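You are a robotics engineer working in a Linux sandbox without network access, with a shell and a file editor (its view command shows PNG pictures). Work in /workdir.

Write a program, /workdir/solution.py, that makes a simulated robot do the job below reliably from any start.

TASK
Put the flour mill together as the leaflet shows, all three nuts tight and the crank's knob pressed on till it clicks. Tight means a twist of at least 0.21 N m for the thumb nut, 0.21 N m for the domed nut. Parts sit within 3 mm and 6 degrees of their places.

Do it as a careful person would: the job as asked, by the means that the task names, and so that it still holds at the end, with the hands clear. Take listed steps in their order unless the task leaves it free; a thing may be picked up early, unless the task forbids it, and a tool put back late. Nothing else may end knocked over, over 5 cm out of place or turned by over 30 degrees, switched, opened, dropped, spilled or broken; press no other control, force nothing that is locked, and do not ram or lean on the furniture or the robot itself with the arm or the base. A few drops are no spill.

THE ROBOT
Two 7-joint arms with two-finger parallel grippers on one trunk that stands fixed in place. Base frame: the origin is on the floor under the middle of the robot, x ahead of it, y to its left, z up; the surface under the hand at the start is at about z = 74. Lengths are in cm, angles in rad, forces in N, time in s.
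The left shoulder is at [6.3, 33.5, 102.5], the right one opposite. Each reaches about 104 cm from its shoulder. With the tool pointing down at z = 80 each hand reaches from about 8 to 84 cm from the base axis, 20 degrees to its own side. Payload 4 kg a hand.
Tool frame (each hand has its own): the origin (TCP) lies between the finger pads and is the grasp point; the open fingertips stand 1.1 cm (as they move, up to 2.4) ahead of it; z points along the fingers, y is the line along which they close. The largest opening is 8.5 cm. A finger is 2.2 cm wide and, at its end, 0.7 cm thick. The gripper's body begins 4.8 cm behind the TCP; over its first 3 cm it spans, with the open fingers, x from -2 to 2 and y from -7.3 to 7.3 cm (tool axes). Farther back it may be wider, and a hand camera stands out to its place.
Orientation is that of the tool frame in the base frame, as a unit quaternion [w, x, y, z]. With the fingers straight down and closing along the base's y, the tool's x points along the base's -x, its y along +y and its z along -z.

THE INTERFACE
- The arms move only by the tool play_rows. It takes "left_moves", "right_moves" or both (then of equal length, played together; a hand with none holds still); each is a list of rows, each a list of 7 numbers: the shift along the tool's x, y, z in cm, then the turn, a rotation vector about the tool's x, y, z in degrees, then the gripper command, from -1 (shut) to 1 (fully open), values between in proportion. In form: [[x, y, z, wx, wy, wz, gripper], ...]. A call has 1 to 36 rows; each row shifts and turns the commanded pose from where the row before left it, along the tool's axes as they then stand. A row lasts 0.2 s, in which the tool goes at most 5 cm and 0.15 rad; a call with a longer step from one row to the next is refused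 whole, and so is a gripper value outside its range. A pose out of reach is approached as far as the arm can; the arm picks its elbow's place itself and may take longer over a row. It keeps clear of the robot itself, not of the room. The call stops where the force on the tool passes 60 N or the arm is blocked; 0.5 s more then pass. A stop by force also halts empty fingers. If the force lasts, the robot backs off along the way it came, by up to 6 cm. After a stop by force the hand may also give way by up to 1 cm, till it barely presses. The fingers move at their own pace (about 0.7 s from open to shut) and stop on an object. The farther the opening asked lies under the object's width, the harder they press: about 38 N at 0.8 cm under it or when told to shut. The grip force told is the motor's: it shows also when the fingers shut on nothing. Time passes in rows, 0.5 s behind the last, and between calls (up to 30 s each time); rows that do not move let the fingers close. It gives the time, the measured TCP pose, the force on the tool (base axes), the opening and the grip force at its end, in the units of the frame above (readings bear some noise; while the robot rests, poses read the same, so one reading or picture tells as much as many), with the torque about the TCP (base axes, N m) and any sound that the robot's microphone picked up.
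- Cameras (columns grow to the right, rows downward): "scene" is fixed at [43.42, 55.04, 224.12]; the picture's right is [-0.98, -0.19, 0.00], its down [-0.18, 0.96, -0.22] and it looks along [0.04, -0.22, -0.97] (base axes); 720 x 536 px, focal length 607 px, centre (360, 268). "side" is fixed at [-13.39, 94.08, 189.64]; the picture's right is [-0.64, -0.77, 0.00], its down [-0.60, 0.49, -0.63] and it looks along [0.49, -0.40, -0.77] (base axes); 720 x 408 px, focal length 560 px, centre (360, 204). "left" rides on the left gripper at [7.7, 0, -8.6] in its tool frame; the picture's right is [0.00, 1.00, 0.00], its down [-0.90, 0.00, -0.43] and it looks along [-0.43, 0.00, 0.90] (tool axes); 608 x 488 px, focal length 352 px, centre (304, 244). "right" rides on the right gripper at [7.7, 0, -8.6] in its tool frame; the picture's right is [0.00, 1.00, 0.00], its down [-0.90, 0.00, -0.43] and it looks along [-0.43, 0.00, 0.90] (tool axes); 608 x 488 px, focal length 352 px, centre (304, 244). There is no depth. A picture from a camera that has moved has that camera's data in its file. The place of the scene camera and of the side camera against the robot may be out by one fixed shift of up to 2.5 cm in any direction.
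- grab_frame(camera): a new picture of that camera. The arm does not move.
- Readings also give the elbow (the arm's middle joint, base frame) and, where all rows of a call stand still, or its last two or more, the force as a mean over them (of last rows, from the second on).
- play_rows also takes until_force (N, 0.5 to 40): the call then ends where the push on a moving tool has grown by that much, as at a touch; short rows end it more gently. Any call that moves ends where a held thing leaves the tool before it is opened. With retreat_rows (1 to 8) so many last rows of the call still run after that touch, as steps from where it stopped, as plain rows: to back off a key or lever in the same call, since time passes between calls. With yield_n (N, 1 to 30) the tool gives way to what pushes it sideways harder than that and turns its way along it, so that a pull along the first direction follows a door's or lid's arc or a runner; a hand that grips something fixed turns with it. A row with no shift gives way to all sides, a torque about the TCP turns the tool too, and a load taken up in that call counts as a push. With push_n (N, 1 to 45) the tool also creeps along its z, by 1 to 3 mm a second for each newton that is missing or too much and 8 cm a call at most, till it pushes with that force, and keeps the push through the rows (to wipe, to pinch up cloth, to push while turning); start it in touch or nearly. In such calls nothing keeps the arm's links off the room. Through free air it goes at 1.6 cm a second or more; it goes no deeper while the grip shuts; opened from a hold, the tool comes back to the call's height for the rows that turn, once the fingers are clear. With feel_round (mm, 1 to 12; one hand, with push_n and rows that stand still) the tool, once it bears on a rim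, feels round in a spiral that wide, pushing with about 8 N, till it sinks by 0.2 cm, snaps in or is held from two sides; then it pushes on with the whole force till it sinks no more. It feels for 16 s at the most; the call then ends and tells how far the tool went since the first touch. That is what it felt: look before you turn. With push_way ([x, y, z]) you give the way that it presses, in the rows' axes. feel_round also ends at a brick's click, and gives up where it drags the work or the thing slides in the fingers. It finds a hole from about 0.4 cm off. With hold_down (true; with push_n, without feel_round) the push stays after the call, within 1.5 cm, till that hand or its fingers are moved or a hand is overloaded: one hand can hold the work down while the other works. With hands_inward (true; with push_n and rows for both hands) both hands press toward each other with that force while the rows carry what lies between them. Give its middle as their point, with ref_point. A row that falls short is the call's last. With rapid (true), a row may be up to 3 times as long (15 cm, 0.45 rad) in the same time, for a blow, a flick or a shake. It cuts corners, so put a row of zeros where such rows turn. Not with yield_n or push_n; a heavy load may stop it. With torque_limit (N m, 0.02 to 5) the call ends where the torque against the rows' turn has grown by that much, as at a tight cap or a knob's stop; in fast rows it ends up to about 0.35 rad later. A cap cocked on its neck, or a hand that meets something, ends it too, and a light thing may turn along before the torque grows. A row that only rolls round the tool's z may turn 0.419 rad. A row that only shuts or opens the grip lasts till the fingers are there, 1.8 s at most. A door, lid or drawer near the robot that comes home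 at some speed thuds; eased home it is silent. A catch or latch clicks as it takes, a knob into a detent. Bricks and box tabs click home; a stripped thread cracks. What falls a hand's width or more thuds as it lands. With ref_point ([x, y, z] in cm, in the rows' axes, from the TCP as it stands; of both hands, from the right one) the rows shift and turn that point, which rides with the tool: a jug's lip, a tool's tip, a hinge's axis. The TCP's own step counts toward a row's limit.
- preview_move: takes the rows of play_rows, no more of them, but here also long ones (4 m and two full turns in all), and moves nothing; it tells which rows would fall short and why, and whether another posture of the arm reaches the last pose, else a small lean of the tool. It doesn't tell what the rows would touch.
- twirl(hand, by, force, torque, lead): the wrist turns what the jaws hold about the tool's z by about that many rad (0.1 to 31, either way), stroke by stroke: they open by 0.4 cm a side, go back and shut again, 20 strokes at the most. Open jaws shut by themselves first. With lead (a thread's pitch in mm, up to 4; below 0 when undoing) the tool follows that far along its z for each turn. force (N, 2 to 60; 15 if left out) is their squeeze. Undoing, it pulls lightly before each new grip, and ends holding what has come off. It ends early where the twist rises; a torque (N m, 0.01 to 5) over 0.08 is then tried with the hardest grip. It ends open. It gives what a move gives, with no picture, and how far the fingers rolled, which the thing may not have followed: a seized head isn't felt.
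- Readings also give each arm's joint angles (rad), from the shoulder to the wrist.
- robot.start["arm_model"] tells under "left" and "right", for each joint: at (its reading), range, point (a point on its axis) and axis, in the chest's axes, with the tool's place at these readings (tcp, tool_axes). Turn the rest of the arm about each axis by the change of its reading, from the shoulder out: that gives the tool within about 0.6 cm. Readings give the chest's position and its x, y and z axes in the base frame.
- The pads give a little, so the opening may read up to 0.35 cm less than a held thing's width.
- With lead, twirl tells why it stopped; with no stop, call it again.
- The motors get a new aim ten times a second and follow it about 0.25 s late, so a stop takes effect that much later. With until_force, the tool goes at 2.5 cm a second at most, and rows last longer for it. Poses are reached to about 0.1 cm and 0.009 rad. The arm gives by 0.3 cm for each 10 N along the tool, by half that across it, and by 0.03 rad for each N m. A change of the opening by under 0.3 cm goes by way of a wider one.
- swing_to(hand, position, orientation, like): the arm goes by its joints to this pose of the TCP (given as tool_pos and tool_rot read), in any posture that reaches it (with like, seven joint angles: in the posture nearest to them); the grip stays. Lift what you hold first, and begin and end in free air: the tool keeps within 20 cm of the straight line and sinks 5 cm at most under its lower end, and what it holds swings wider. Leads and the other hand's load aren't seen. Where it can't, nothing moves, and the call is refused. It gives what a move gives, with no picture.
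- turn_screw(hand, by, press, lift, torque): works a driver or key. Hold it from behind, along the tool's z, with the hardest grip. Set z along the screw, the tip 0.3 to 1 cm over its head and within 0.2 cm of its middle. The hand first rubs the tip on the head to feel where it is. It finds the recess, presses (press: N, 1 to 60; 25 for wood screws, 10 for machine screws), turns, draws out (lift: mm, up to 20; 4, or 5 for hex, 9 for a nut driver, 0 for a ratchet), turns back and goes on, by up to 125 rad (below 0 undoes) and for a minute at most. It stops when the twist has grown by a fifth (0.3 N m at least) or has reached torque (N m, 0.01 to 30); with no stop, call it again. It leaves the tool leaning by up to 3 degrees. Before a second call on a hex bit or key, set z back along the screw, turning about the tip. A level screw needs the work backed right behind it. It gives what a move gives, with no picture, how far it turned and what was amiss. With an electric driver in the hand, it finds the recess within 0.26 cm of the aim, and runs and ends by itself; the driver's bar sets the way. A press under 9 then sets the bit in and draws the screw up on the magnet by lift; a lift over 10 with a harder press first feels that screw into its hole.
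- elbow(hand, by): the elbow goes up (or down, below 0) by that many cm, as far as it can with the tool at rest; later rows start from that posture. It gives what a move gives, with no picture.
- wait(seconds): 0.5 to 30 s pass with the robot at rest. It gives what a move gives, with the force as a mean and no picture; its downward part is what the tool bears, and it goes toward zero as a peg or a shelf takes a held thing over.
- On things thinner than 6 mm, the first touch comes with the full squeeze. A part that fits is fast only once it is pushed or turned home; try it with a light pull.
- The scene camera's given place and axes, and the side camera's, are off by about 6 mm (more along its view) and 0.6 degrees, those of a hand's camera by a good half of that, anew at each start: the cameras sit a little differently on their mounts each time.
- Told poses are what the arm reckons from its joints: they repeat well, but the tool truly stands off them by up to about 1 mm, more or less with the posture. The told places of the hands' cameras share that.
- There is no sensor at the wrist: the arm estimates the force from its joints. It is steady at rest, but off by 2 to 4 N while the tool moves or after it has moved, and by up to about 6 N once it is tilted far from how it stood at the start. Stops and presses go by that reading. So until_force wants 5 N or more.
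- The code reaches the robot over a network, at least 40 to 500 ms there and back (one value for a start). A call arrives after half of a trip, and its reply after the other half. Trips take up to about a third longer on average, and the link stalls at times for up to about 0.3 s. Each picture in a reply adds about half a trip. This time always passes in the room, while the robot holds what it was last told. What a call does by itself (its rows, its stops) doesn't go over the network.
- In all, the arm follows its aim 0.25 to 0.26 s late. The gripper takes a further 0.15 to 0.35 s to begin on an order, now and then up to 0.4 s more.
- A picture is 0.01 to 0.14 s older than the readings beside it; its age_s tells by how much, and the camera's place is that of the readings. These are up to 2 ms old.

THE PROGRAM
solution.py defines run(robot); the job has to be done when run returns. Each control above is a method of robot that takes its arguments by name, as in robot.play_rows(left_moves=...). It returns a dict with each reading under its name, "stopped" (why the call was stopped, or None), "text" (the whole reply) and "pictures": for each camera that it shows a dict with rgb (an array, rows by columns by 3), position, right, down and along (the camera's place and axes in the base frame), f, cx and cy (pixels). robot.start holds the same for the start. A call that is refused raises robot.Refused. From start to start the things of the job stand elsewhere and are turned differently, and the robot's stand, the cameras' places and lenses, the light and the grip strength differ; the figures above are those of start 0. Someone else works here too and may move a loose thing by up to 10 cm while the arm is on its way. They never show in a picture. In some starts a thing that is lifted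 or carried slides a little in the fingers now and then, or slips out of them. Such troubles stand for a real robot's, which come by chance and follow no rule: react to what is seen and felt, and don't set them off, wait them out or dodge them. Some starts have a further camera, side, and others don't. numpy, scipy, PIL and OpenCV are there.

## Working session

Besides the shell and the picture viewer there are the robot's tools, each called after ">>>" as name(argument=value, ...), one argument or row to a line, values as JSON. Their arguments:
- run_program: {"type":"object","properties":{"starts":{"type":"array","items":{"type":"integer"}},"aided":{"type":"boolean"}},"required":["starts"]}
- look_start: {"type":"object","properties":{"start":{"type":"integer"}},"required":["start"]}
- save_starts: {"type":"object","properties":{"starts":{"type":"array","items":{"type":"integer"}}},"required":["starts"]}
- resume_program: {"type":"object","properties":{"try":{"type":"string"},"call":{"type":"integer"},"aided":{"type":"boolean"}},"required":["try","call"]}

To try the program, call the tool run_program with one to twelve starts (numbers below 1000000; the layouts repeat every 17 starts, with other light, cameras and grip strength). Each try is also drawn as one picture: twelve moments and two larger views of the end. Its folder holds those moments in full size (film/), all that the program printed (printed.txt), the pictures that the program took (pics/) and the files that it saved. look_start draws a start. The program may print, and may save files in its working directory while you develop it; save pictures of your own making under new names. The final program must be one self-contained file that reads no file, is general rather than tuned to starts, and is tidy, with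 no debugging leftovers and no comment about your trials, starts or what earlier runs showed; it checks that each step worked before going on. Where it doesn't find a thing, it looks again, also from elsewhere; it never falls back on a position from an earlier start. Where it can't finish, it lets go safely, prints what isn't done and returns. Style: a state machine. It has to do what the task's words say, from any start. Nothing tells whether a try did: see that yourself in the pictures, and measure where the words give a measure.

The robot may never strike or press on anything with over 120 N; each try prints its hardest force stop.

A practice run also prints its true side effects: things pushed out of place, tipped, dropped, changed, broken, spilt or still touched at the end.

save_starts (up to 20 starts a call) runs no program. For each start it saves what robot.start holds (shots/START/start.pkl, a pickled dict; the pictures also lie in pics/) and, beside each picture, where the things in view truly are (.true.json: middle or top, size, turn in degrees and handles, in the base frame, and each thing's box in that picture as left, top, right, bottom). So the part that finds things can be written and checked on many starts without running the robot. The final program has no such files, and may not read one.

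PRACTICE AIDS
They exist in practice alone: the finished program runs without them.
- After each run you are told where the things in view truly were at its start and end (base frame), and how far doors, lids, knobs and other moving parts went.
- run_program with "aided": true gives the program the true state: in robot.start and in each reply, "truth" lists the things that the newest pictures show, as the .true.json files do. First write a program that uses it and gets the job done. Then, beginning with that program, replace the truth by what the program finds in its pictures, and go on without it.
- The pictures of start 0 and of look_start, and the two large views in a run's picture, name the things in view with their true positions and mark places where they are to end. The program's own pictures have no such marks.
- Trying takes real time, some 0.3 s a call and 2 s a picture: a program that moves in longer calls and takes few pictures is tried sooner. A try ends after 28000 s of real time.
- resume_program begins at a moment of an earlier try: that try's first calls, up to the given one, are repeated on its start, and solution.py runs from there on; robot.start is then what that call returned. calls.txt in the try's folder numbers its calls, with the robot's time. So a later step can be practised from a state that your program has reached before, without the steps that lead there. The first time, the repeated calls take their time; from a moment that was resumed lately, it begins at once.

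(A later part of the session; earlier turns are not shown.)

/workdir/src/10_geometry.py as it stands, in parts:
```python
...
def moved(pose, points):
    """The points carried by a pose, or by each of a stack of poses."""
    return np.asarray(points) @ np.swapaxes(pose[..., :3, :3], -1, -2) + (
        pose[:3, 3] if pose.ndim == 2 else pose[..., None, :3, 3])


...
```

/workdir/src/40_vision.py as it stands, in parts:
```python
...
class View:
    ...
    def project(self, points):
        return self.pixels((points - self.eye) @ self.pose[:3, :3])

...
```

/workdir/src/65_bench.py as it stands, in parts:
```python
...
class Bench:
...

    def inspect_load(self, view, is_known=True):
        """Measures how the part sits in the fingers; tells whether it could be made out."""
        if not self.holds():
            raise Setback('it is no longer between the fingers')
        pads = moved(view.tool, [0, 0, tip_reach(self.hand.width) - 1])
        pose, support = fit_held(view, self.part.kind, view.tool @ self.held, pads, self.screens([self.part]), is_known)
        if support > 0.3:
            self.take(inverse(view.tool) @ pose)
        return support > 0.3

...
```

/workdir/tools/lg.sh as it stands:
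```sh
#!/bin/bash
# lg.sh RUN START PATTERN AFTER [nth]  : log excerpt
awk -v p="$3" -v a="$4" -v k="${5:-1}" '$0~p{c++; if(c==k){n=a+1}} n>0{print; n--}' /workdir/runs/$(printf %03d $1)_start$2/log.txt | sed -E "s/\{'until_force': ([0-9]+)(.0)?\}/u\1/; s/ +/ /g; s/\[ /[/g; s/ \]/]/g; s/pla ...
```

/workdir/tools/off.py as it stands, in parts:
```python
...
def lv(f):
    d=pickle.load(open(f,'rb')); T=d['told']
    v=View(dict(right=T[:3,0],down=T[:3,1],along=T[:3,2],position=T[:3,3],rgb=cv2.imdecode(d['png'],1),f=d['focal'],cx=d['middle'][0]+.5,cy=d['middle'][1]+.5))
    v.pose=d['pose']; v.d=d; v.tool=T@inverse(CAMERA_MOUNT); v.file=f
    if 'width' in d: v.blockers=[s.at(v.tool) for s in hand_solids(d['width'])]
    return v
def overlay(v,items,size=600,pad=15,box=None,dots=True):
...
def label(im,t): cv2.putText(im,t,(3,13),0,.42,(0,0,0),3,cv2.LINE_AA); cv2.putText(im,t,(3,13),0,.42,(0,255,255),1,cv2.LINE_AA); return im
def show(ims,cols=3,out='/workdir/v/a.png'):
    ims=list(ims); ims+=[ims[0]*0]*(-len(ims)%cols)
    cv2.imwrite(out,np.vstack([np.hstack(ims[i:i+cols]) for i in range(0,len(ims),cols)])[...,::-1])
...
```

>>> run_program(
  starts=[34,35,37,38,39,40,44,45,47,48],
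  aided=true,
)

```text
start 34: the program ran to its end; ended at 2170 s after 732 calls; force stops 0; side effects: none; picture: runs/014_start34/film.png
truly, at the start (base frame, cm): flour drawer middle [58.6, 39.7, 76.9], turned -90.0 degrees; flour drawer middle [58.6, 48.9, 76.9], turned -90.0 degrees; bronze bearing middle [45.0, 13.2, 76.4], turned 59.0 degrees; spindle middle [61.0, 5.3, 84.8], turned -90.0 degrees; lower millstone middle [51.3, 67.0, 75.9], turned 48.0 degrees; feed worm middle [44.7, 68.9, 75.5], turned 130.0 degrees; upper millstone middle [62.1, 65.2, 76.0], turned 32.0 degrees; stone case middle [44.5, 51.5, 77.9], turned -90.0 degrees; hopper middle [44.5, 40.5, 78.7], turned -90.0 degrees; black pillar middle [61.0, -2.0, 81.1], turned -90.0 degrees; black pillar middle [61.0, -8.8, 81.1], turned -90.0 degrees; bridge bar middle [41.7, -5.5, 76.5], turned -90.0 degrees; white bush middle [63.7, -19.0, 76.7], turned -157.0 degrees; crank middle [48.2, 0.6, 77.8], turned -90.0 degrees; thumb nut middle [50.9, -25.2, 74.7], turned 114.0 degrees; thumb nut middle [38.4, 16.1, 75.9], turned 0.0 degrees
truly, at the end (base frame, cm): flour drawer middle [56.0, 27.2, 77.9], turned -90.0 degrees; flour drawer middle [56.0, 17.7, 77.9], turned -90.0 degrees; bronze bearing middle [58.3, 22.6, 81.8], turned 48.0 degrees; spindle middle [58.3, 22.5, 90.4], turned -89.0 degrees; lower millstone middle [58.3, 22.5, 84.3], turned -89.0 degrees; feed worm middle [58.3, 22.5, 86.7], turned -180.0 degrees; upper millstone middle [58.2, 22.5, 86.0], turned 21.0 degrees; stone case middle [58.3, 22.5, 84.9], turned 16.0 degrees; hopper middle [58.3, 22.5, 90.5], turned -101.0 degrees; black pillar middle [58.4, 30.0, 88.1], turned -54.0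 degrees; black pillar middle [58.4, 15.0, 88.1], turned 14.0 degrees; bridge bar middle [58.3, 22.5, 94.5], turned -90.0 degrees; white bush middle [58.3, 22.4, 95.7], turned -108.0 degrees; crank middle [58.5, 17.7, 99.1], turned -89.0 degrees; thumb nut middle [58.3, 15.0, 95.8], turned 67.0 degrees; thumb nut middle [58.3, 30.0, 95.8], turned -49.0 degrees
set_down, lower millstone: the left arm was held up
carry, feed worm: the left arm was held up
pick, upper millstone: the left hand was held up
carry, stone case: the left arm was held up
carry, bridge bar: the left arm was held up
The mill is put together.

start 35: the program ran to its end; ended at 1989 s after 697 calls; force stops 1, the hardest at 68 N; side effects: none; picture: runs/014_start35/film.png
truly, at the start (base frame, cm): flour drawer middle [53.6, 49.7, 76.9], turned -90.0 degrees; flour drawer middle [53.6, 58.9, 76.9], turned -90.0 degrees; bronze bearing middle [55.7, -15.7, 75.2], turned 177.0 degrees; spindle middle [56.0, 15.3, 84.8], turned -90.0 degrees; lower millstone middle [54.4, 77.6, 75.7], turned 62.0 degrees; feed worm middle [47.0, 77.9, 75.5], turned 125.0 degrees; upper millstone middle [47.5, 69.0, 76.0], turned -90.0 degrees; stone case middle [37.5, 74.1, 77.9], turned -14.0 degrees; hopper middle [39.5, 50.5, 78.7], turned -90.0 degrees; black pillar middle [56.0, 8.0, 81.1], turned -90.0 degrees; black pillar middle [56.0, 1.2, 81.1], turned -90.0 degrees; bridge bar middle [36.7, 4.5, 76.5], turned -90.0 degrees; white bush middle [51.4, -10.2, 76.7], turned -52.0 degrees; crank middle [62.4, 36.8, 75.8], turned 89.0 degrees; thumb nut middle [46.0, 18.9, 75.9], turned -161.0 degrees; thumb nut middle [60.2, -2.5, 75.9], turned 75.0 degrees
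truly, at the end (base frame, cm): flour drawer middle [51.0, 37.1, 77.9], turned -90.0 degrees; flour drawer middle [51.0, 27.7, 77.9], turned -90.0 degrees; bronze bearing middle [53.3, 32.5, 81.8], turned -97.0 degrees; spindle middle [53.3, 32.5, 90.4], turned -89.0 degrees; lower millstone middle [53.4, 32.6, 84.3], turned 1.0 degrees; feed worm middle [53.3, 32.5, 86.7], turned 1.0 degrees; upper millstone middle [53.4, 32.6, 86.0], turned 151.0 degrees; stone case middle [53.4, 32.6, 84.9], turned -130.0 degrees; hopper middle [53.4, 32.5, 90.5], turned -89.0 degrees; black pillar middle [53.4, 25.0, 88.1], turned -55.0 degrees; black pillar middle [53.4, 39.9, 88.1], turned -65.0 degrees; bridge bar middle [53.3, 32.5, 94.5], turned -90.0 degrees; white bush middle [53.3, 32.4, 95.7], turned 17.0 degrees; crank middle [53.4, 27.7, 99.0], turned -89.0 degrees; thumb nut middle [53.3, 40.0, 95.8], turned 168.0 degrees; thumb nut middle [53.3, 25.0, 95.8], turned 70.0 degrees
carry, drawer: the left hand was held up
carry, lower millstone: the right arm was held up
carry, stone case: the left arm was held up
pick, bridge bar: it is no longer between the fingers
pick, thumb nut: the left hand was held up
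The mill is put together.

start 37: the program ran to its end; ended at 2950 s after 827 calls; force stops 0; side effects: none; picture: runs/014_start37/film.png
truly, at the start (base frame, cm): flour drawer middle [53.6, 44.7, 76.9], turned -90.0 degrees; flour drawer middle [53.6, 53.9, 76.9], turned -90.0 degrees; bronze bearing middle [61.7, -9.8, 75.2], turned 98.0 degrees; spindle middle [56.0, 10.3, 84.8], turned -90.0 degrees; lower millstone middle [55.6, 68.3, 76.1], turned -113.0 degrees; feed worm middle [33.7, 33.2, 76.7], turned -147.0 degrees; upper millstone middle [45.0, 74.1, 74.8], turned 159.0 degrees; stone case middle [39.5, 56.5, 77.9], turned -90.0 degrees; hopper middle [39.5, 45.5, 78.7], turned -90.0 degrees; black pillar middle [56.0, 3.0, 81.1], turned -90.0 degrees; black pillar middle [56.0, -3.8, 81.1], turned -90.0 degrees; bridge bar middle [36.7, -0.5, 76.5], turned -90.0 degrees; white bush middle [51.4, 7.8, 76.7], turned 2.0 degrees; crank middle [63.0, 9.6, 76.4], turned -75.0 degrees; thumb nut middle [42.9, -12.5, 75.9], turned -114.0 degrees; thumb nut middle [32.4, 25.0, 75.9], turned 125.0 degrees
truly, at the end (base frame, cm): flour drawer middle [51.0, 32.3, 77.9], turned -90.0 degrees; flour drawer middle [51.0, 22.8, 77.9], turned -90.0 degrees; bronze bearing middle [53.3, 27.6, 81.8], turned 152.0 degrees; spindle middle [53.3, 27.5, 90.4], turned -91.0 degrees; lower millstone middle [53.3, 27.5, 84.3], turned 89.0 degrees; feed worm middle [53.3, 27.5, 86.7], turned -91.0 degrees; upper millstone middle [53.2, 27.5, 86.0], turned 74.0 degrees; stone case middle [53.2, 27.5, 84.9], turned 86.0 degrees; hopper middle [53.1, 27.5, 90.5], turned -65.0 degrees; black pillar middle [53.4, 35.0, 88.1], turned -44.0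 degrees; black pillar middle [53.4, 20.0, 88.1], turned -45.0 degrees; bridge bar middle [53.3, 27.6, 94.5], turned -90.0 degrees; white bush middle [53.4, 27.5, 95.7], turned 37.0 degrees; crank middle [53.3, 22.9, 99.2], turned -91.0 degrees; thumb nut middle [53.3, 20.0, 95.8], turned -91.0 degrees; thumb nut middle [53.3, 35.0, 95.8], turned -177.0 degrees
pick, lower millstone: the left hand was held up
carry, lower millstone: the left arm was held up
approach, feed worm: the right arm was held up
tighten, domed nut: it does not get tight
approach, knob: it is no longer where it was
The mill is put together.

start 38: the program ran to its end; ended at 2020 s after 678 calls; force stops 0; side effects: none; picture: runs/014_start38/film.png
truly, at the start (base frame, cm): flour drawer middle [58.6, 39.7, 76.9], turned -90.0 degrees; flour drawer middle [58.6, 48.9, 76.9], turned -90.0 degrees; bronze bearing middle [55.2, -26.0, 75.2], turned 36.0 degrees; spindle middle [61.0, 5.3, 84.8], turned -90.0 degrees; lower millstone middle [61.0, 68.9, 74.9], turned -142.0 degrees; feed worm middle [37.2, 63.0, 76.7], turned -23.0 degrees; upper millstone middle [49.6, 67.2, 75.7], turned 79.0 degrees; stone case middle [44.5, 51.5, 77.9], turned -90.0 degrees; hopper middle [44.5, 40.5, 78.7], turned -90.0 degrees; black pillar middle [61.0, -2.0, 81.1], turned -90.0 degrees; black pillar middle [61.0, -8.8, 81.1], turned -90.0 degrees; bridge bar middle [41.7, -5.5, 76.5], turned -90.0 degrees; white bush middle [49.5, -11.7, 76.7], turned -109.0 degrees; crank middle [69.6, -5.1, 76.4], turned -133.0 degrees; thumb nut middle [38.5, 11.1, 75.9], turned 110.0 degrees; thumb nut middle [65.5, -19.0, 75.9], turned -32.0 degrees
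truly, at the end (base frame, cm): flour drawer middle [56.0, 27.2, 77.9], turned -90.0 degrees; flour drawer middle [55.9, 17.8, 77.9], turned -90.0 degrees; bronze bearing middle [58.3, 22.6, 81.8], turned 119.0 degrees; spindle middle [58.3, 22.5, 90.4], turned -90.0 degrees; lower millstone middle [58.3, 22.6, 84.3], turned 180.0 degrees; feed worm middle [58.3, 22.5, 86.7], turned -90.0 degrees; upper millstone middle [58.2, 22.5, 86.0], turned 24.0 degrees; stone case middle [58.3, 22.5, 84.9], turned 25.0 degrees; hopper middle [58.2, 22.5, 90.5], turned -105.0 degrees; black pillar middle [58.3, 30.0, 88.1], turned -50.0 degrees; black pillar middle [58.3, 15.1, 88.1], turned 30.0 degrees; bridge bar middle [58.3, 22.6, 94.5], turned -90.0 degrees; white bush middle [58.3, 22.5, 95.7], turned -70.0 degrees; crank middle [58.3, 17.8, 99.1], turned -90.0 degrees; thumb nut middle [58.3, 30.0, 95.8], turned 91.0 degrees; thumb nut middle [58.3, 15.0, 95.8], turned -151.0 degrees
approach, drawer: it is no longer where it was
carry, stone case: the left arm was held up
pick, bridge bar: it is no longer between the fingers
The mill is put together.

start 39: the program ran to its end; ended at 1804 s after 579 calls; force stops 0; side effects: none; picture: runs/014_start39/film.png
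truly, at the start (base frame, cm): flour drawer middle [63.6, 39.7, 76.9], turned -90.0 degrees; flour drawer middle [63.6, 48.9, 76.9], turned -90.0 degrees; bronze bearing middle [75.3, -16.8, 75.2], turned 52.0 degrees; spindle middle [66.0, 5.3, 84.8], turned -90.0 degrees; lower millstone middle [49.7, 68.0, 75.6], turned 15.0 degrees; feed worm middle [66.0, 69.0, 75.5], turned -145.0 degrees; upper millstone middle [57.8, 63.8, 76.0], turned 36.0 degrees; stone case middle [49.5, 51.5, 77.9], turned -90.0 degrees; hopper middle [49.5, 40.5, 78.7], turned -90.0 degrees; black pillar middle [66.0, -2.0, 81.1], turned -90.0 degrees; black pillar middle [66.0, -8.8, 81.1], turned -90.0 degrees; bridge bar middle [46.7, -5.5, 76.5], turned -90.0 degrees; white bush middle [59.3, -13.0, 76.7], turned -113.0 degrees; crank middle [53.2, 0.6, 77.8], turned -90.0 degrees; thumb nut middle [75.8, 17.3, 74.7], turned 110.0 degrees; thumb nut middle [43.1, 21.4, 75.9], turned 167.0 degrees
truly, at the end (base frame, cm): flour drawer middle [61.0, 27.2, 77.9], turned -90.0 degrees; flour drawer middle [60.9, 17.8, 77.9], turned -90.0 degrees; bronze bearing middle [63.3, 22.5, 81.8], turned 81.0 degrees; spindle middle [63.3, 22.4, 90.4], turned -90.0 degrees; lower millstone middle [63.3, 22.5, 84.3], turned -91.0 degrees; feed worm middle [63.2, 22.5, 86.7], turned 180.0 degrees; upper millstone middle [63.3, 22.5, 86.0], turned -61.0 degrees; stone case middle [63.4, 22.5, 84.9], turned -75.0 degrees; hopper middle [63.3, 22.4, 90.5], turned -123.0 degrees; black pillar middle [63.4, 15.0, 88.1], turned 14.0 degrees; black pillar middle [63.3, 30.1, 88.1], turned -142.0 degrees; bridge bar middle [63.3, 22.5, 94.5], turned -90.0 degrees; white bush middle [63.3, 22.4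, 95.7], turned -112.0 degrees; crank middle [63.3, 17.7, 99.1], turned -90.0 degrees; thumb nut middle [63.3, 30.0, 95.8], turned 125.0 degrees; thumb nut middle [63.3, 15.0, 95.8], turned 113.0 degrees
The mill is put together.

start 40: the program ran to its end; ended at 2356 s after 792 calls; force stops 0; side effects: none; picture: runs/014_start40/film.png
truly, at the start (base frame, cm): flour drawer middle [58.6, 39.7, 76.9], turned -90.0 degrees; flour drawer middle [58.6, 48.9, 76.9], turned -90.0 degrees; bronze bearing middle [43.3, -18.5, 76.4], turned -5.0 degrees; spindle middle [61.0, 5.3, 84.8], turned -90.0 degrees; lower millstone middle [51.9, 67.4, 75.8], turned 27.0 degrees; feed worm middle [37.1, 58.1, 76.7], turned -104.0 degrees; upper millstone middle [52.5, 59.0, 76.0], turned -90.0 degrees; stone case middle [44.5, 51.5, 77.9], turned -90.0 degrees; hopper middle [44.5, 40.5, 78.7], turned -90.0 degrees; black pillar middle [61.0, -2.0, 81.1], turned -90.0 degrees; black pillar middle [61.0, -8.8, 81.1], turned -90.0 degrees; bridge bar middle [41.7, -5.5, 76.5], turned -90.0 degrees; white bush middle [43.4, 6.6, 76.7], turned -10.0 degrees; crank middle [48.2, 0.6, 77.8], turned -90.0 degrees; thumb nut middle [67.4, 25.9, 74.7], turned 0.0 degrees; thumb nut middle [70.0, 16.2, 74.7], turned -9.0 degrees
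truly, at the end (base frame, cm): flour drawer middle [56.0, 27.1, 77.9], turned -90.0 degrees; flour drawer middle [56.0, 17.7, 77.9], turned -90.0 degrees; spindle middle [58.4, 22.5, 90.4], turned -91.0 degrees; feed worm middle [58.3, 22.5, 86.7], turned -1.0 degrees; stone case middle [58.4, 22.4, 84.9], turned 19.0 degrees; hopper middle [58.5, 22.4, 90.5], turned -112.0 degrees; black pillar middle [58.3, 30.1, 88.1], turned -47.0 degrees; black pillar middle [58.4, 15.0, 88.1], turned 40.0 degrees; bridge bar middle [58.4, 22.5, 94.5], turned -90.0 degrees; white bush middle [58.4, 22.5, 95.7], turned 50.0 degrees; crank middle [58.4, 17.8, 99.1], turned -91.0 degrees; thumb nut middle [58.3, 15.0, 95.8], turned -125.0 degrees; thumb nut middle [58.3, 30.0, 95.8], turned -46.0 degrees; domed nut middle [58.4, 22.4, 99.8], turned 58.0 degrees; crank knob middle [58.3, 12.9, 100.6], turned 10.0 degrees; cooling rack middle [55.0, -65.0, 92.3], turned 90.0 degrees
pick, drawer: the fingers met something
pick, drawer: the fingers met something
carry, bearing: the left arm was held up
pick, bridge bar: the left hand was held up
set_down, domed nut: the left arm was held up
The mill is put together.

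start 44: the program ran to its end; ended at 2719 s after 977 calls; force stops 0; side effects: none; picture: runs/014_start44/film.png
truly, at the start (base frame, cm): flour drawer middle [48.6, 49.7, 76.9], turned -90.0 degrees; flour drawer middle [48.6, 58.9, 76.9], turned -90.0 degrees; bronze bearing middle [46.0, 11.8, 76.4], turned -26.0 degrees; spindle middle [51.0, 15.3, 84.8], turned -90.0 degrees; lower millstone middle [49.7, 74.1, 76.1], turned -122.0 degrees; feed worm middle [35.4, 73.8, 76.7], turned 115.0 degrees; upper millstone middle [42.1, 79.1, 74.8], turned -100.0 degrees; stone case middle [34.5, 61.5, 77.9], turned -90.0 degrees; hopper middle [34.5, 50.5, 78.7], turned -90.0 degrees; black pillar middle [51.0, 8.0, 81.1], turned -90.0 degrees; black pillar middle [51.0, 1.2, 81.1], turned -90.0 degrees; bridge bar middle [31.7, 4.5, 76.5], turned -90.0 degrees; white bush middle [38.7, -9.2, 76.7], turned -33.0 degrees; crank middle [27.5, 35.6, 77.0], turned 81.0 degrees; thumb nut middle [57.3, 10.0, 75.3], turned 97.0 degrees; thumb nut middle [49.9, -13.4, 74.7], turned -102.0 degrees
truly, at the end (base frame, cm): flour drawer middle [46.0, 37.2, 77.9], turned -90.0 degrees; flour drawer middle [46.0, 27.7, 77.9], turned -90.0 degrees; bronze bearing middle [48.3, 32.5, 81.8], turned 22.0 degrees; spindle middle [48.3, 32.4, 90.4], turned -87.0 degrees; lower millstone middle [48.3, 32.5, 84.3], turned 3.0 degrees; feed worm middle [48.3, 32.4, 86.7], turned 93.0 degrees; upper millstone middle [48.3, 32.4, 86.0], turned 173.0 degrees; stone case middle [48.2, 32.4, 84.9], turned 147.0 degrees; hopper middle [48.1, 32.4, 90.5], turned -103.0 degrees; black pillar middle [48.3, 39.9, 88.1], turned -77.0 degrees; black pillar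 middle [48.3, 24.9, 88.1], turned -87.0 degrees; bridge bar middle [48.3, 32.4, 94.5], turned -90.0 degrees; white bush middle [48.3, 32.4, 95.7], turned 2.0 degrees; crank middle [48.6, 27.6, 99.1], turned -87.0 degrees; thumb nut middle [48.3, 25.0, 95.8], turned -138.0 degrees; thumb nut middle [48.3, 40.0, 95.8], turned -83.0 degrees
approach, drawer: it is no longer where it was
check, feed worm: it is not in its place
insert, crank: it is no longer between the fingers
approach, crank: no grasp suits it
approach, crank: it is no longer where it was
approach, domed nut: it lies the other way up
The mill is put together.

start 45: the program ran to its end; ended at 2416 s after 848 calls; force stops 0; side effects: none; picture: runs/014_start45/film.png
truly, at the start (base frame, cm): flour drawer middle [65.6, 36.1, 75.7], turned -3.0 degrees; flour drawer middle [53.6, 58.9, 76.9], turned -90.0 degrees; bronze bearing middle [38.8, -9.9, 76.4], turned -112.0 degrees; spindle middle [56.0, 15.3, 84.8], turned -90.0 degrees; lower millstone middle [50.9, 78.9, 74.9], turned 132.0 degrees; feed worm middle [34.8, 60.8, 76.7], turned -5.0 degrees; upper millstone middle [47.5, 69.0, 76.0], turned -90.0 degrees; stone case middle [38.9, 78.2, 77.5], turned -162.0 degrees; hopper middle [39.5, 50.5, 78.7], turned -90.0 degrees; black pillar middle [56.0, 8.0, 81.1], turned -90.0 degrees; black pillar middle [56.0, 1.2, 81.1], turned -90.0 degrees; bridge bar middle [36.7, 4.5, 76.5], turned -90.0 degrees; white bush middle [54.8, -9.0, 76.7], turned 54.0 degrees; crank middle [43.2, 10.6, 77.8], turned -90.0 degrees; thumb nut middle [65.4, -8.4, 74.7], turned 137.0 degrees; thumb nut middle [57.9, -14.9, 74.7], turned 115.0 degrees
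truly, at the end (base frame, cm): flour drawer middle [50.9, 27.8, 77.9], turned -90.0 degrees; flour drawer middle [50.9, 37.3, 77.9], turned -90.0 degrees; bronze bearing middle [53.3, 32.6, 81.8], turned -79.0 degrees; spindle middle [53.3, 32.5, 90.4], turned -89.0 degrees; lower millstone middle [53.3, 32.6, 84.3], turned 1.0 degrees; feed worm middle [53.3, 32.5, 86.7], turned 2.0 degrees; upper millstone middle [53.2, 32.5, 86.0], turned 147.0 degrees; stone case middle [53.3, 32.5, 84.9], turned 25.0 degrees; hopper middle [53.2, 32.4, 90.5], turned -100.0 degrees; black pillar middle [53.3, 40.0, 88.1], turned -78.0 degrees; black pillar middle [53.3, 25.0, 88.1], turned -93.0 degrees; bridge bar middle [53.2, 32.5, 94.5], turned -90.0 degrees; white bush middle [53.3, 32.4, 95.7], turned 53.0 degrees; crank middle [53.4, 27.7, 99.1], turned -89.0 degrees; thumb nut middle [53.3, 25.0, 95.8], turned 73.0 degrees; thumb nut middle [53.3, 40.0, 95.8], turned -171.0 degrees
set_down, lower millstone: the left arm was held up
carry, bridge bar: the left arm was held up
approach, domed nut: it is no longer where it was
pick, domed nut: it is no longer between the fingers
approach, domed nut: no grasp suits it
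approach, domed nut: it is no longer where it was
The mill is put together.

start 47: the program ran to its end; ended at 2688 s after 840 calls; force stops 0; side effects: none; picture: runs/014_start47/film.png
truly, at the start (base frame, cm): flour drawer middle [53.6, 44.7, 76.9], turned -90.0 degrees; flour drawer middle [53.6, 53.9, 76.9], turned -90.0 degrees; bronze bearing middle [54.4, -20.1, 75.2], turned -11.0 degrees; spindle middle [56.0, 10.3, 84.8], turned -90.0 degrees; lower millstone middle [38.1, 69.4, 76.1], turned -75.0 degrees; feed worm middle [33.1, 54.0, 76.7], turned 46.0 degrees; upper millstone middle [45.6, 73.0, 75.5], turned 107.0 degrees; stone case middle [39.5, 56.5, 77.9], turned -90.0 degrees; hopper middle [39.5, 45.5, 78.7], turned -90.0 degrees; black pillar middle [56.0, 3.0, 81.1], turned -90.0 degrees; black pillar middle [56.0, -3.8, 81.1], turned -90.0 degrees; bridge bar middle [36.7, -0.5, 76.5], turned -90.0 degrees; white bush middle [44.3, 5.3, 76.7], turned -67.0 degrees; crank middle [64.0, 8.3, 75.1], turned 89.0 degrees; thumb nut middle [39.2, 13.4, 75.9], turned 38.0 degrees; thumb nut middle [65.1, 21.0, 74.7], turned -104.0 degrees
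truly, at the end (base frame, cm): flour drawer middle [51.0, 32.1, 77.9], turned -90.0 degrees; flour drawer middle [50.9, 22.8, 77.9], turned -91.0 degrees; bronze bearing middle [53.3, 27.6, 81.8], turned 4.0 degrees; spindle middle [53.4, 27.5, 90.4], turned -91.0 degrees; lower millstone middle [53.4, 27.5, 84.3], turned -1.0 degrees; feed worm middle [53.4, 27.5, 86.7], turned 179.0 degrees; upper millstone middle [53.4, 27.4, 86.0], turned -29.0 degrees; stone case middle [53.4, 27.4, 84.9], turned 26.0 degrees; hopper middle [53.4, 27.3, 90.5], turned -61.0 degrees; black pillar middle [53.3, 20.0, 88.1], turned -48.0 degrees; black pillar middle [53.4, 35.0, 88.1], turned -63.0 degrees; bridge bar middle [53.4, 27.5, 94.5], turned -90.0 degrees; white bush middle [53.4, 27.4, 95.7], turned 3.0 degrees; crank middle [53.4, 22.7, 99.1], turned -91.0 degrees; thumb nut middle [53.3, 35.0, 95.8], turned 13.0 degrees; thumb nut middle [53.3, 20.0, 95.8], turned -99.0 degrees
carry, lower millstone: the left arm was held up
insert, feed worm: it does not go on
insert, feed worm: it does not go on
check, feed worm: it is not in its place
approach, stone case: it is no longer where it was
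pick, domed nut: it is no longer between the fingers
The mill is put together.

start 48: the program ran to its end; ended at 2051 s after 649 calls; force stops 0; side effects: none; picture: runs/014_start48/film.png
truly, at the start (base frame, cm): flour drawer middle [53.6, 39.7, 76.9], turned -90.0 degrees; flour drawer middle [41.6, 68.6, 76.5], turned -96.0 degrees; bronze bearing middle [64.5, 14.6, 75.2], turned 163.0 degrees; spindle middle [56.0, 5.3, 84.8], turned -90.0 degrees; lower millstone middle [56.5, 67.4, 75.8], turned 113.0 degrees; feed worm middle [33.8, 59.8, 76.7], turned 94.0 degrees; upper millstone middle [47.5, 59.0, 76.0], turned -90.0 degrees; stone case middle [39.5, 51.5, 77.9], turned -90.0 degrees; hopper middle [39.5, 40.5, 78.7], turned -90.0 degrees; black pillar middle [56.0, -2.0, 81.1], turned -90.0 degrees; black pillar middle [56.0, -8.8, 81.1], turned -90.0 degrees; bridge bar middle [36.7, -5.5, 76.5], turned -90.0 degrees; white bush middle [63.7, -2.8, 75.5], turned 60.0 degrees; crank middle [43.2, 0.6, 77.8], turned -90.0 degrees; thumb nut middle [50.4, -6.5, 75.9], turned -1.0 degrees; thumb nut middle [51.1, -11.2, 75.9], turned 65.0 degrees
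truly, at the end (base frame, cm): flour drawer middle [51.0, 27.2, 77.9], turned -90.0 degrees; flour drawer middle [51.0, 17.8, 77.9], turned -90.0 degrees; spindle middle [53.4, 22.4, 90.4], turned -91.0 degrees; lower millstone middle [53.4, 22.5, 84.3], turned 88.0 degrees; feed worm middle [53.4, 22.5, 86.7], turned 179.0 degrees; upper millstone middle [53.5, 22.5, 86.0], turned -15.0 degrees; stone case middle [53.4, 22.5, 84.9], turned 15.0 degrees; hopper middle [53.5, 22.6, 90.5], turned -104.0 degrees; black pillar middle [53.4, 30.0, 88.1], turned -70.0 degrees; black pillar middle [53.4, 15.0, 88.1], turned -101.0 degrees; bridge bar middle [53.4, 22.5, 94.5], turned -90.0 degrees; white bush middle [53.4, 22.4, 95.7], turned 112.0 degrees; crank middle [53.4, 17.7, 99.2], turned -90.0 degrees; thumb nut middle [53.4, 30.0, 95.8], turned -36.0 degrees; thumb nut middle [53.4, 15.0, 95.8], turned 87.0 degrees; domed nut middle [53.4, 22.3, 99.8], turned -81.0 degrees
set_down, drawer: the left arm was held up
pick, thumb nut: the left hand was held up
pick, thumb nut: it is no longer between the fingers
pick, domed nut: it is no longer between the fingers
The mill is put together.
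```

```bash
cd /workdir; cp -r src old/src_014; ls runs/014_start37 | grep -v pkl; ls runs/014_start37/film; export OMP_NUM_THREADS=1 OPENBLAS_NUM_THREADS=1; cat > tools/ends.py <<'E'
from off import *
ims=[]
for r in sorted(glob.glob(f'runs/{int(sys.argv[1]):03d}_start*')):
    v=lv(sorted(glob.glob(r+'/v*.pkl'))[-1]); ims.append(label(overlay(v,[],320,box=(*v.project(moved(v.d['mill'],[0,-4,99])),230)),r[9:]))
show(ims,5)
E
python tools/ends.py 14
```

```text
calls.txt
film
film.png
full.txt
log.txt
pics
printed.txt
solution.py
00_0s.png
01_55s.png
02_114s.png
03_250s.png
04_389s.png
05_607s.png
06_904s.png
07_1114s.png
08_1372s.png
09_1938s.png
10_2423s.png
11_2950s.png
```

View /workdir/v/a.png

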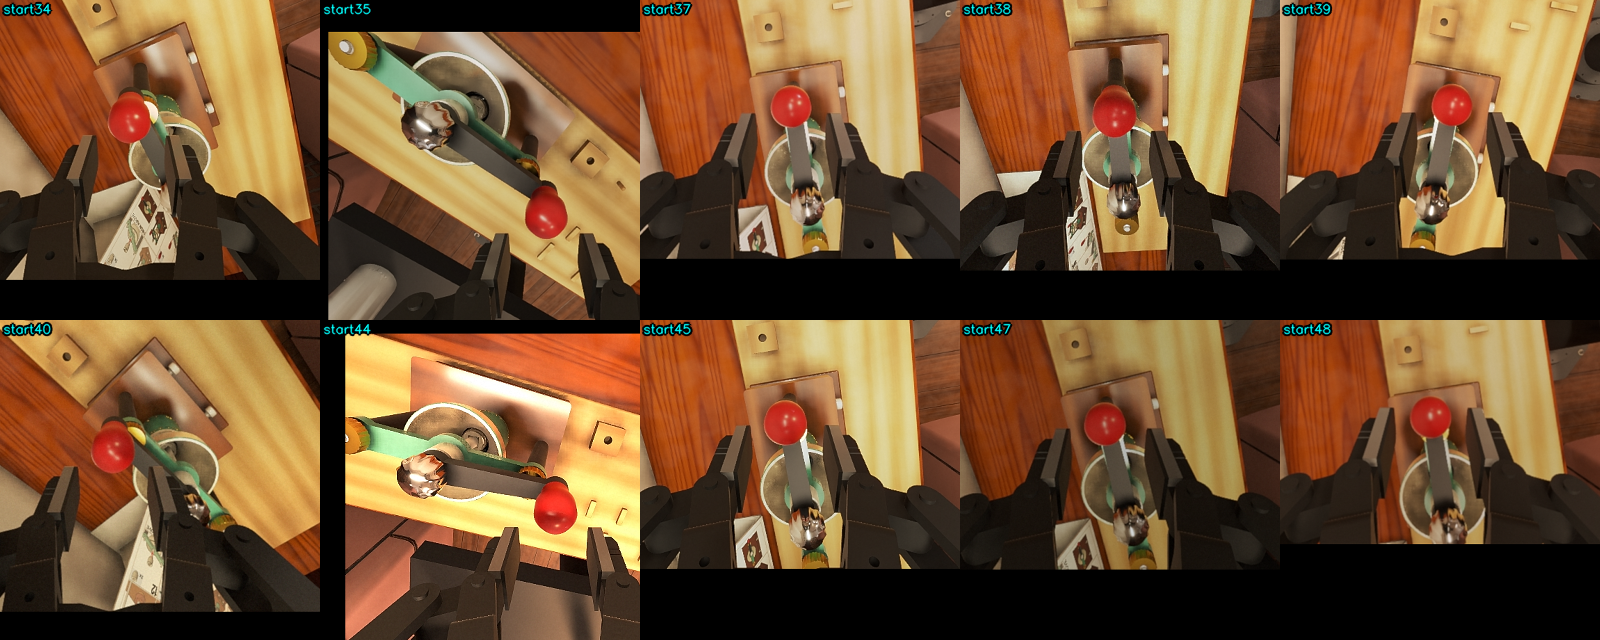

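View /workdir/runs/014_start37/film.png

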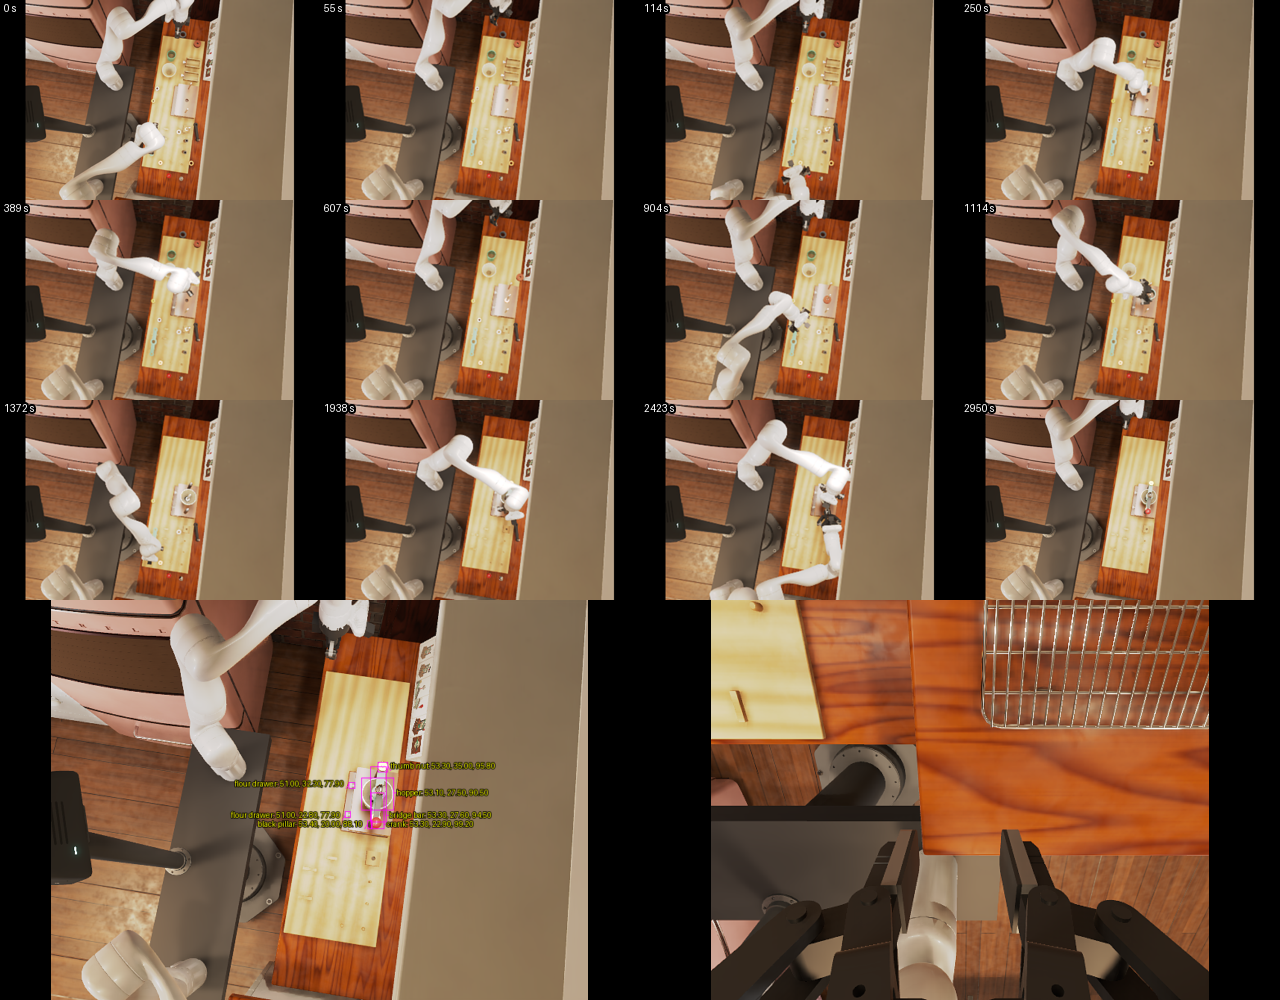

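```bash
cd /workdir; c(){ sed -E "s/\{'until_force': ([0-9]+)(.0)?\}/u\1/; s/ +/ /g; s/\[ /[/g; s/ \]/]/g; s/play_/p/; s/inspect_load/load/" | cut -c1-${W:-200}; }; grep -B7 -A6 "SETBACK carry drawer" runs/014_start35/log.txt | c; echo; grep -B6 -A3 -E "force on the tool|passed" runs/014_start35/log.txt | c | head -30; echo; grep -B7 -A3 "SETBACK approach feed worm" runs/014_start37/log.txt | W=300 c
```

```text
 fit load DRAWER sup 0.69 c [-13.26 -4.74 82.9] d [0.06 -0. 0.03] rot [0. 0.1 -0.] yaw 0.1 tilt 0.1
 fit track BODY sup 0.65 c [-1.05 0. 85.99] d [0.05 0. -0.] rot [-0. 0. -0.1] yaw -0.2 tilt 0.0
 fit track BODY sup 0.65 c [-1.05 -0.01 85.99] d [-0.04 -0.01 -0.] rot [-0. -0. 0.3] yaw -0.2 tilt 0.0
 #106 234s l p2 [-15.71 -4.59 84.35] F [2 0 -3] w 5.63 part [-13.31 -4.66 81.38] 
 #107 236s l p4 [-15.65 -4.65 80.46] F [-3 1 31] w 5.63 part [-13.2 -4.71 77.53] 
 #108 237s l p2 [-15.6 -4.67 80.42] F [-8 3 58] w 5.63 part [-13.17 -4.73 77.48] 
 #109 238s l p2 [-15.56 -4.67 80.43] F [0 -1 6] w 5.63 part [-13.13 -4.73 77.49] stopped in row 2 (left hand): the force on the tool passed its limit at 68 N (the readings are from after the stop); th
!! SETBACK carry drawer the left hand was held up
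RECOVER drawer cpu 60 
 #110 240s l p8 u12 [-15.47 -4.65 84.07] F [3 0 -1] w 5.63 part [-13.04 -4.71 81.13] {'stops so far': '1, the hardest at 68 N'}
CARRY drawer cpu 60 
 #111 241s l swing [-15.74 -4.67 84.22] F [3 -1 -1] w 5.63 part [-13.35 -4.73 81.24] {'stops so far': '1, the hardest at 68 N'}
 look v29 call 112 TRUE [-2.32 4.71 77.9] yaw -90.0 tilt 0 z [76.2, 79.7] TRUE [-13.7 -4.62 81.1] yaw -90.0 tilt 6 z [78.8, 83.4]
 fit load DRAWER sup 0.36 c [-13.46 -4.75 81.51] d [-0.09 -0.01 -1.49] rot [-0. 0.3 0.2] yaw 0.0 tilt 0.4

 fit load DRAWER sup 0.69 c [-13.26 -4.74 82.9] d [0.06 -0. 0.03] rot [0. 0.1 -0.] yaw 0.1 tilt 0.1
 fit track BODY sup 0.65 c [-1.05 0. 85.99] d [0.05 0. -0.] rot [-0. 0. -0.1] yaw -0.2 tilt 0.0
 fit track BODY sup 0.65 c [-1.05 -0.01 85.99] d [-0.04 -0.01 -0.] rot [-0. -0. 0.3] yaw -0.2 tilt 0.0
 #106 234s l p2 [-15.71 -4.59 84.35] F [2 0 -3] w 5.63 part [-13.31 -4.66 81.38] 
 #107 236s l p4 [-15.65 -4.65 80.46] F [-3 1 31] w 5.63 part [-13.2 -4.71 77.53] 
 #108 237s l p2 [-15.6 -4.67 80.42] F [-8 3 58] w 5.63 part [-13.17 -4.73 77.48] 
 #109 238s l p2 [-15.56 -4.67 80.43] F [0 -1 6] w 5.63 part [-13.13 -4.73 77.49] stopped in row 2 (left hand): the force on the tool passed its limit at 68 N (the readings are from after the stop); th
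!! SETBACK carry drawer the left hand was held up
RECOVER drawer cpu 60 
 #110 240s l p8 u12 [-15.47 -4.65 84.07] F [3 0 -1] w 5.63 part [-13.04 -4.71 81.13] {'stops so far': '1, the hardest at 68 N'}

 fit fit_square LOWER_STONE sup 0.82 c [-0.03 0.14 84.3] d [-0. 0. -0.] rot [0. -0. 0.1] yaw -55.7 tilt 0.0
 fit fit_square LOWER_STONE sup 0.81 c [-0.03 0.14 84.3] d [-0. 0. -0.] rot [0. 0. 0.] yaw -127.7 tilt 0.0
 likeness 0.85
CHOOSE lower millstone cpu 174 {'wswing_to': 408, 'wgrab_frame': 105, 'wprows': 438}
APPROACH feed worm cpu 174 
 #351 888s r p1 [-0.86 0.25 105.14] F [-2 -1 1] w 4.68 
 #353 894s r p16 [-15.01 -14.86 84.01] F [-2 -1 2] w 4.68 
!! SETBACK approach feed worm the right arm was held up
RECOVER feed worm cpu 175 
SEARCH feed worm cpu 175 
 #354 896s r swing [-26.42 -19.12 93.75] F [0 1 1] w 4.68 
```

```bash
cd /workdir; W=210 tools/lg.sh 14 37 "^INSERT domed" 110 | grep -vE "swing|fit (track|find_st|fit_sq)|likeness|look" | head -70
```

```text
INSERT domed nut cpu 259 
 #699 2134s l p11 u7 [-0.07 0.02 102.] F [-2 0 0] w 2.96 part [-0.07 0.02 99.34] TOUCH 
 #700 2136s l p6 u7 [-0.07 0.02 102.] F [-2 0 0] w 2.96 part [-0.07 0.02 99.34] TOUCH 
 fit load DOMED_NUT sup 0.49 c [-0.05 0.01 100.54] d [0 0 0.] rot [0 0 0.] yaw 24.6 tilt 0.2
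STEADY domed nut cpu 260 
 #702 2140s r p1 [-18.23 -65.58 112.01] F [0 0 1] w 2.92 part [-18.23 -65.58 109.35] 
 fit sight_crank CRANK sup 0.26 c [-0.32 -4.62 99.17] d [-0.04 0 0.] rot [0 0 -0.6] yaw -93.3 tilt 0.0
 fit sight_crank CRANK sup 0.27 c [-0.35 -4.63 99.17] d [0.03 -0.01 -0.] rot [0 0 0.3] yaw -93.6 tilt 0.0
 #707 2152s r p7 [-0.35 -10.72 101.1] F [-1 -1 0] w 2.92 part [-0.79 -8.59 99.57] 
 #708 2153s r p1 [-0.32 -10.73 101.17] F [-1 -1 0] w 0.76 part [-0.76 -8.6 99.64] 
TIGHTEN domed nut cpu 260 
 #709 2214s l twirl {'by': 12.566370614359172, 'torque': 0.42, 'lead': 1.25} [-0.08 0.05 101.81] F [1 -1 1] w 4.44 part [-0.04 0.06 99.15] {'fingers rolled': 12.566, 'strokes': 6}
 #710 2277s l twirl {'by': 12.566370614359172, 'torque': 0.42, 'lead': 1.25} [-0.07 0.08 101.73] F [-1 1 1] w 4.48 part [0.02 0.11 99.07] {'fingers rolled': 12.566, 'strokes': 6}
 #711 2349s l twirl {'by': 12.566370614359172, 'torque': 0.42, 'lead': 1.25} [0.03 -0.06 101.7] F [2 1 0] w 4.48 part [0.1 -0.04 99.04] {'fingers rolled': 12.566, 'strokes': 7}
 #712 2362s l twirl {'by': 12.566370614359172, 'torque': 0.42, 'lead': 1.25} [0.1 -0.1 101.78] F [0 1 0] w 4.24 part [0.15 -0.07 99.12] the twist at the wrist rose to the torque asked for {'fingers rolled': 0.2
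 #713 2391s l twirl {'by': -6.283185307179586, 'torque': 0.42, 'lead': -1.25} [-0.03 -0.04 101.96] F [-1 0 0] w 4.28 part [0.02 -0.01 99.3] {'fingers rolled': -6.283, 'strokes': 3}
 #714 2423s l twirl {'by': 12.566370614359172, 'torque': 0.42, 'lead': 1.25} [0.11 -0.08 101.93] F [0 0 2] w 4.2 part [0.18 -0.02 99.27] the twist at the wrist rose to the torque asked for {'fingers rolled': 5.
 #715 2452s l twirl {'by': -6.283185307179586, 'torque': 0.42, 'lead': -1.25} [0.01 0 102.05] F [-2 1 1] w 4.28 part [0.07 0.04 99.39] {'fingers rolled': -6.283, 'strokes': 3}
 #716 2483s l twirl {'by': 12.566370614359172, 'torque': 0.357, 'lead': 1.25} [0.03 -0.08 102.02] F [0 0 0] w 4.16 part [0.08 -0.06 99.36] the twist at the wrist rose to the torque asked for {'fingers rolled': 
 #717 2512s l twirl {'by': -6.283185307179586, 'torque': 0.357, 'lead': -1.25} [0.02 -0.07 102.16] F [-2 0 0] w 4.16 part [0.11 -0.01 99.51] {'fingers rolled': -6.283, 'strokes': 3}
 #718 2553s l twirl {'by': 12.566370614359172, 'torque': 0.30345, 'lead': 1.25} [0.05 -0.12 102.06] F [0 0 1] w 4.16 part [0.13 -0.08 99.4] the twist at the wrist rose to the torque asked for {'fingers rolled':
 #719 2595s l twirl {'by': -6.283185307179586, 'torque': 0.30345, 'lead': -1.25} [-0.11 -0.08 102.21] F [0 1 1] w 4.28 part [-0.02 -0.06 99.55] {'fingers rolled': -6.283, 'strokes': 4}
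 #720 2636s l twirl {'by': 12.566370614359172, 'torque': 0.2579325, 'lead': 1.25} [-0.01 -0.12 102.17] F [1 2 1] w 4.16 part [0.07 -0.08 99.51] the twist at the wrist rose to the torque asked for {'fingers roll
 #721 2665s l twirl {'by': -6.283185307179586, 'torque': 0.2579325, 'lead': -1.25} [-0.13 0.03 102.36] F [0 0 1] w 4.44 part [-0.04 0.05 99.7] {'fingers rolled': -6.283, 'strokes': 3}
!! SETBACK tighten domed nut it does not get tight
RECOVER domed nut cpu 261 
 #722 2667s l p1 [-0.14 0.03 102.36] F [0 0 1] w 5.32 
 #723 2669s l p6 u12 [-0.14 0.07 105.15] F [1 1 0] w 5.32 
SEARCH domed nut cpu 261 
 #724 2671s r p1 [-0.27 -10.78 101.24] F [1 -1 -1] w 3.0 
 #725 2672s r p3 [-0.3 -10.81 104.26] F [0 -2 -2] w 3.0 
 #730 2686s l p1 [-4.78 5.76 119.34] F [-3 2 0] w 8.52 
 found domed nut (array([0.09, -0.05, 99.9]), 0)
APPROACH domed nut cpu 262 
 #736 2708s l p1 [-5.31 9.15 115.8] F [0 1 0] w 5.12 
 fit measure DOMED_NUT sup 0.53 c [0.08 -0.11 99.9] d [-0.01 -0.06 -0.] rot [0 0 -0.7] yaw -9.2 tilt 0.2
 fit measure DOMED_NUT sup 0.53 c [0.08 -0.11 99.9] d [-0.01 -0.06 -0.] rot [0 0 -0.5] yaw -9.0 tilt 0.2
 fit is_other_way_up NUT_FOOT sup 0.29 c [-0.25 -0.23 101.08] d [0.07 0.07 0.02] rot [3.3 3.9 0.] yaw -111.6 tilt 175.1
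 move left cost 0.6 fam (0, 0, 0, 1.15) w 2.9 spin 285 open 5.1 -> None
PICK domed nut cpu 263 
 #739 2714s l p2 [0.08 -0.16 106.32] F [-1 0 1] w 5.12 
 #740 2717s l p11 u8 [0.04 -0.13 101.35] F [-1 1 2] w 5.12 
 #741 2718s l p2 [0.05 -0.13 101.35] F [-1 1 2] w 5.12 
 #742 2720s l p1 [0.05 -0.13 101.36] F [0 1 2] w 2.96 
INSERT domed nut cpu 263 
 fit load DOMED_NUT sup 0.46 c [0.12 -0.08 99.92] d [0 0 0.] rot [0 0 0.] yaw -9.2 tilt 0.0
STEADY domed nut cpu 264 
 #744 2724s r p1 [-18.04 -65.69 111.97] F [1 0 1] w 3.0 part [-18.06 -65.69 109.3] 
 fit sight_crank CRANK sup 0.28 c [-0.15 -4.65 99.17] d [0.18 -0.03 -0.] rot [0 0 2.] yaw -91.4 tilt 0.0
 fit sight_crank CRANK sup 0.29 c [-0.15 -4.64 99.17] d [-0.02 -0.01 -0.] rot [0 0 -0.3] yaw -91.3 tilt 0.0
 #748 2734s r p6 [0.07 -10.74 101.25] F [1 -1 0] w 3.0 part [-0.45 -8.63 99.7] 
 #749 2736s r p1 [0.06 -10.74 101.24] F [1 -1 0] w 0.76 part [-0.46 -8.63 99.69] 
TIGHTEN domed nut cpu 264 
 #750 2778s l twirl {'by': 12.566370614359172, 'torque': 0.42, 'lead': 1.25} [0.21 -0.02 101.32] F [0 -1 1] w 4.48 part [0.2 0.01 98.65] the twist at the wrist rose to the torque asked for {'fingers rolled': 5.
RELEASE domed nut cpu 265 
 #751 2779s l p1 [0.2 -0.02 101.33] F [0 -1 1] w 5.36 
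 #752 2782s l p12 u12 [0.27 -0.07 107.38] F [1 0 -2] w 5.36 
CHECK domed nut cpu 265 
 fit measure DOMED_NUT sup 0.46 c [0.07 -0.22 99.83] d [0.07 -0.22 -0.] rot [0 0 -1.4] yaw -31.2 tilt 0.0
 fit measure DOMED_NUT sup 0.48 c [0.1 -0.23 99.83] d [0 -0.03 -0.] rot [0 0 -2.6] yaw -35.6 tilt 0.0
APPROACH knob cpu 265 
 #754 2787s r p1 [-0.02 -10.72 101.63] F [0 0 -1] w 3.0 
 #755 2789s r p3 [0.05 -10.77 104.31] F [1 0 0] w 3.0 
 #756 2790s r p2 [-0.05 -10.74 104.61] F [0 0 -2] w 3.0 
 #760 2801s l p1 [0.19 -0.08 107.35] F [-1 -1 2] w 5.16 
 fit measure KNOB sup 0.17 c [-4.04 -46.71 76.15] d [0.09 0.02 0.] rot [0 0 0.] yaw -0.1 tilt 0.0
 fit measure KNOB sup 0.22 c [-3.9 -46.64 76.15] d [0.03 -0.02 0.] rot [0 0 -0.] yaw -0.1 tilt 0.0
```

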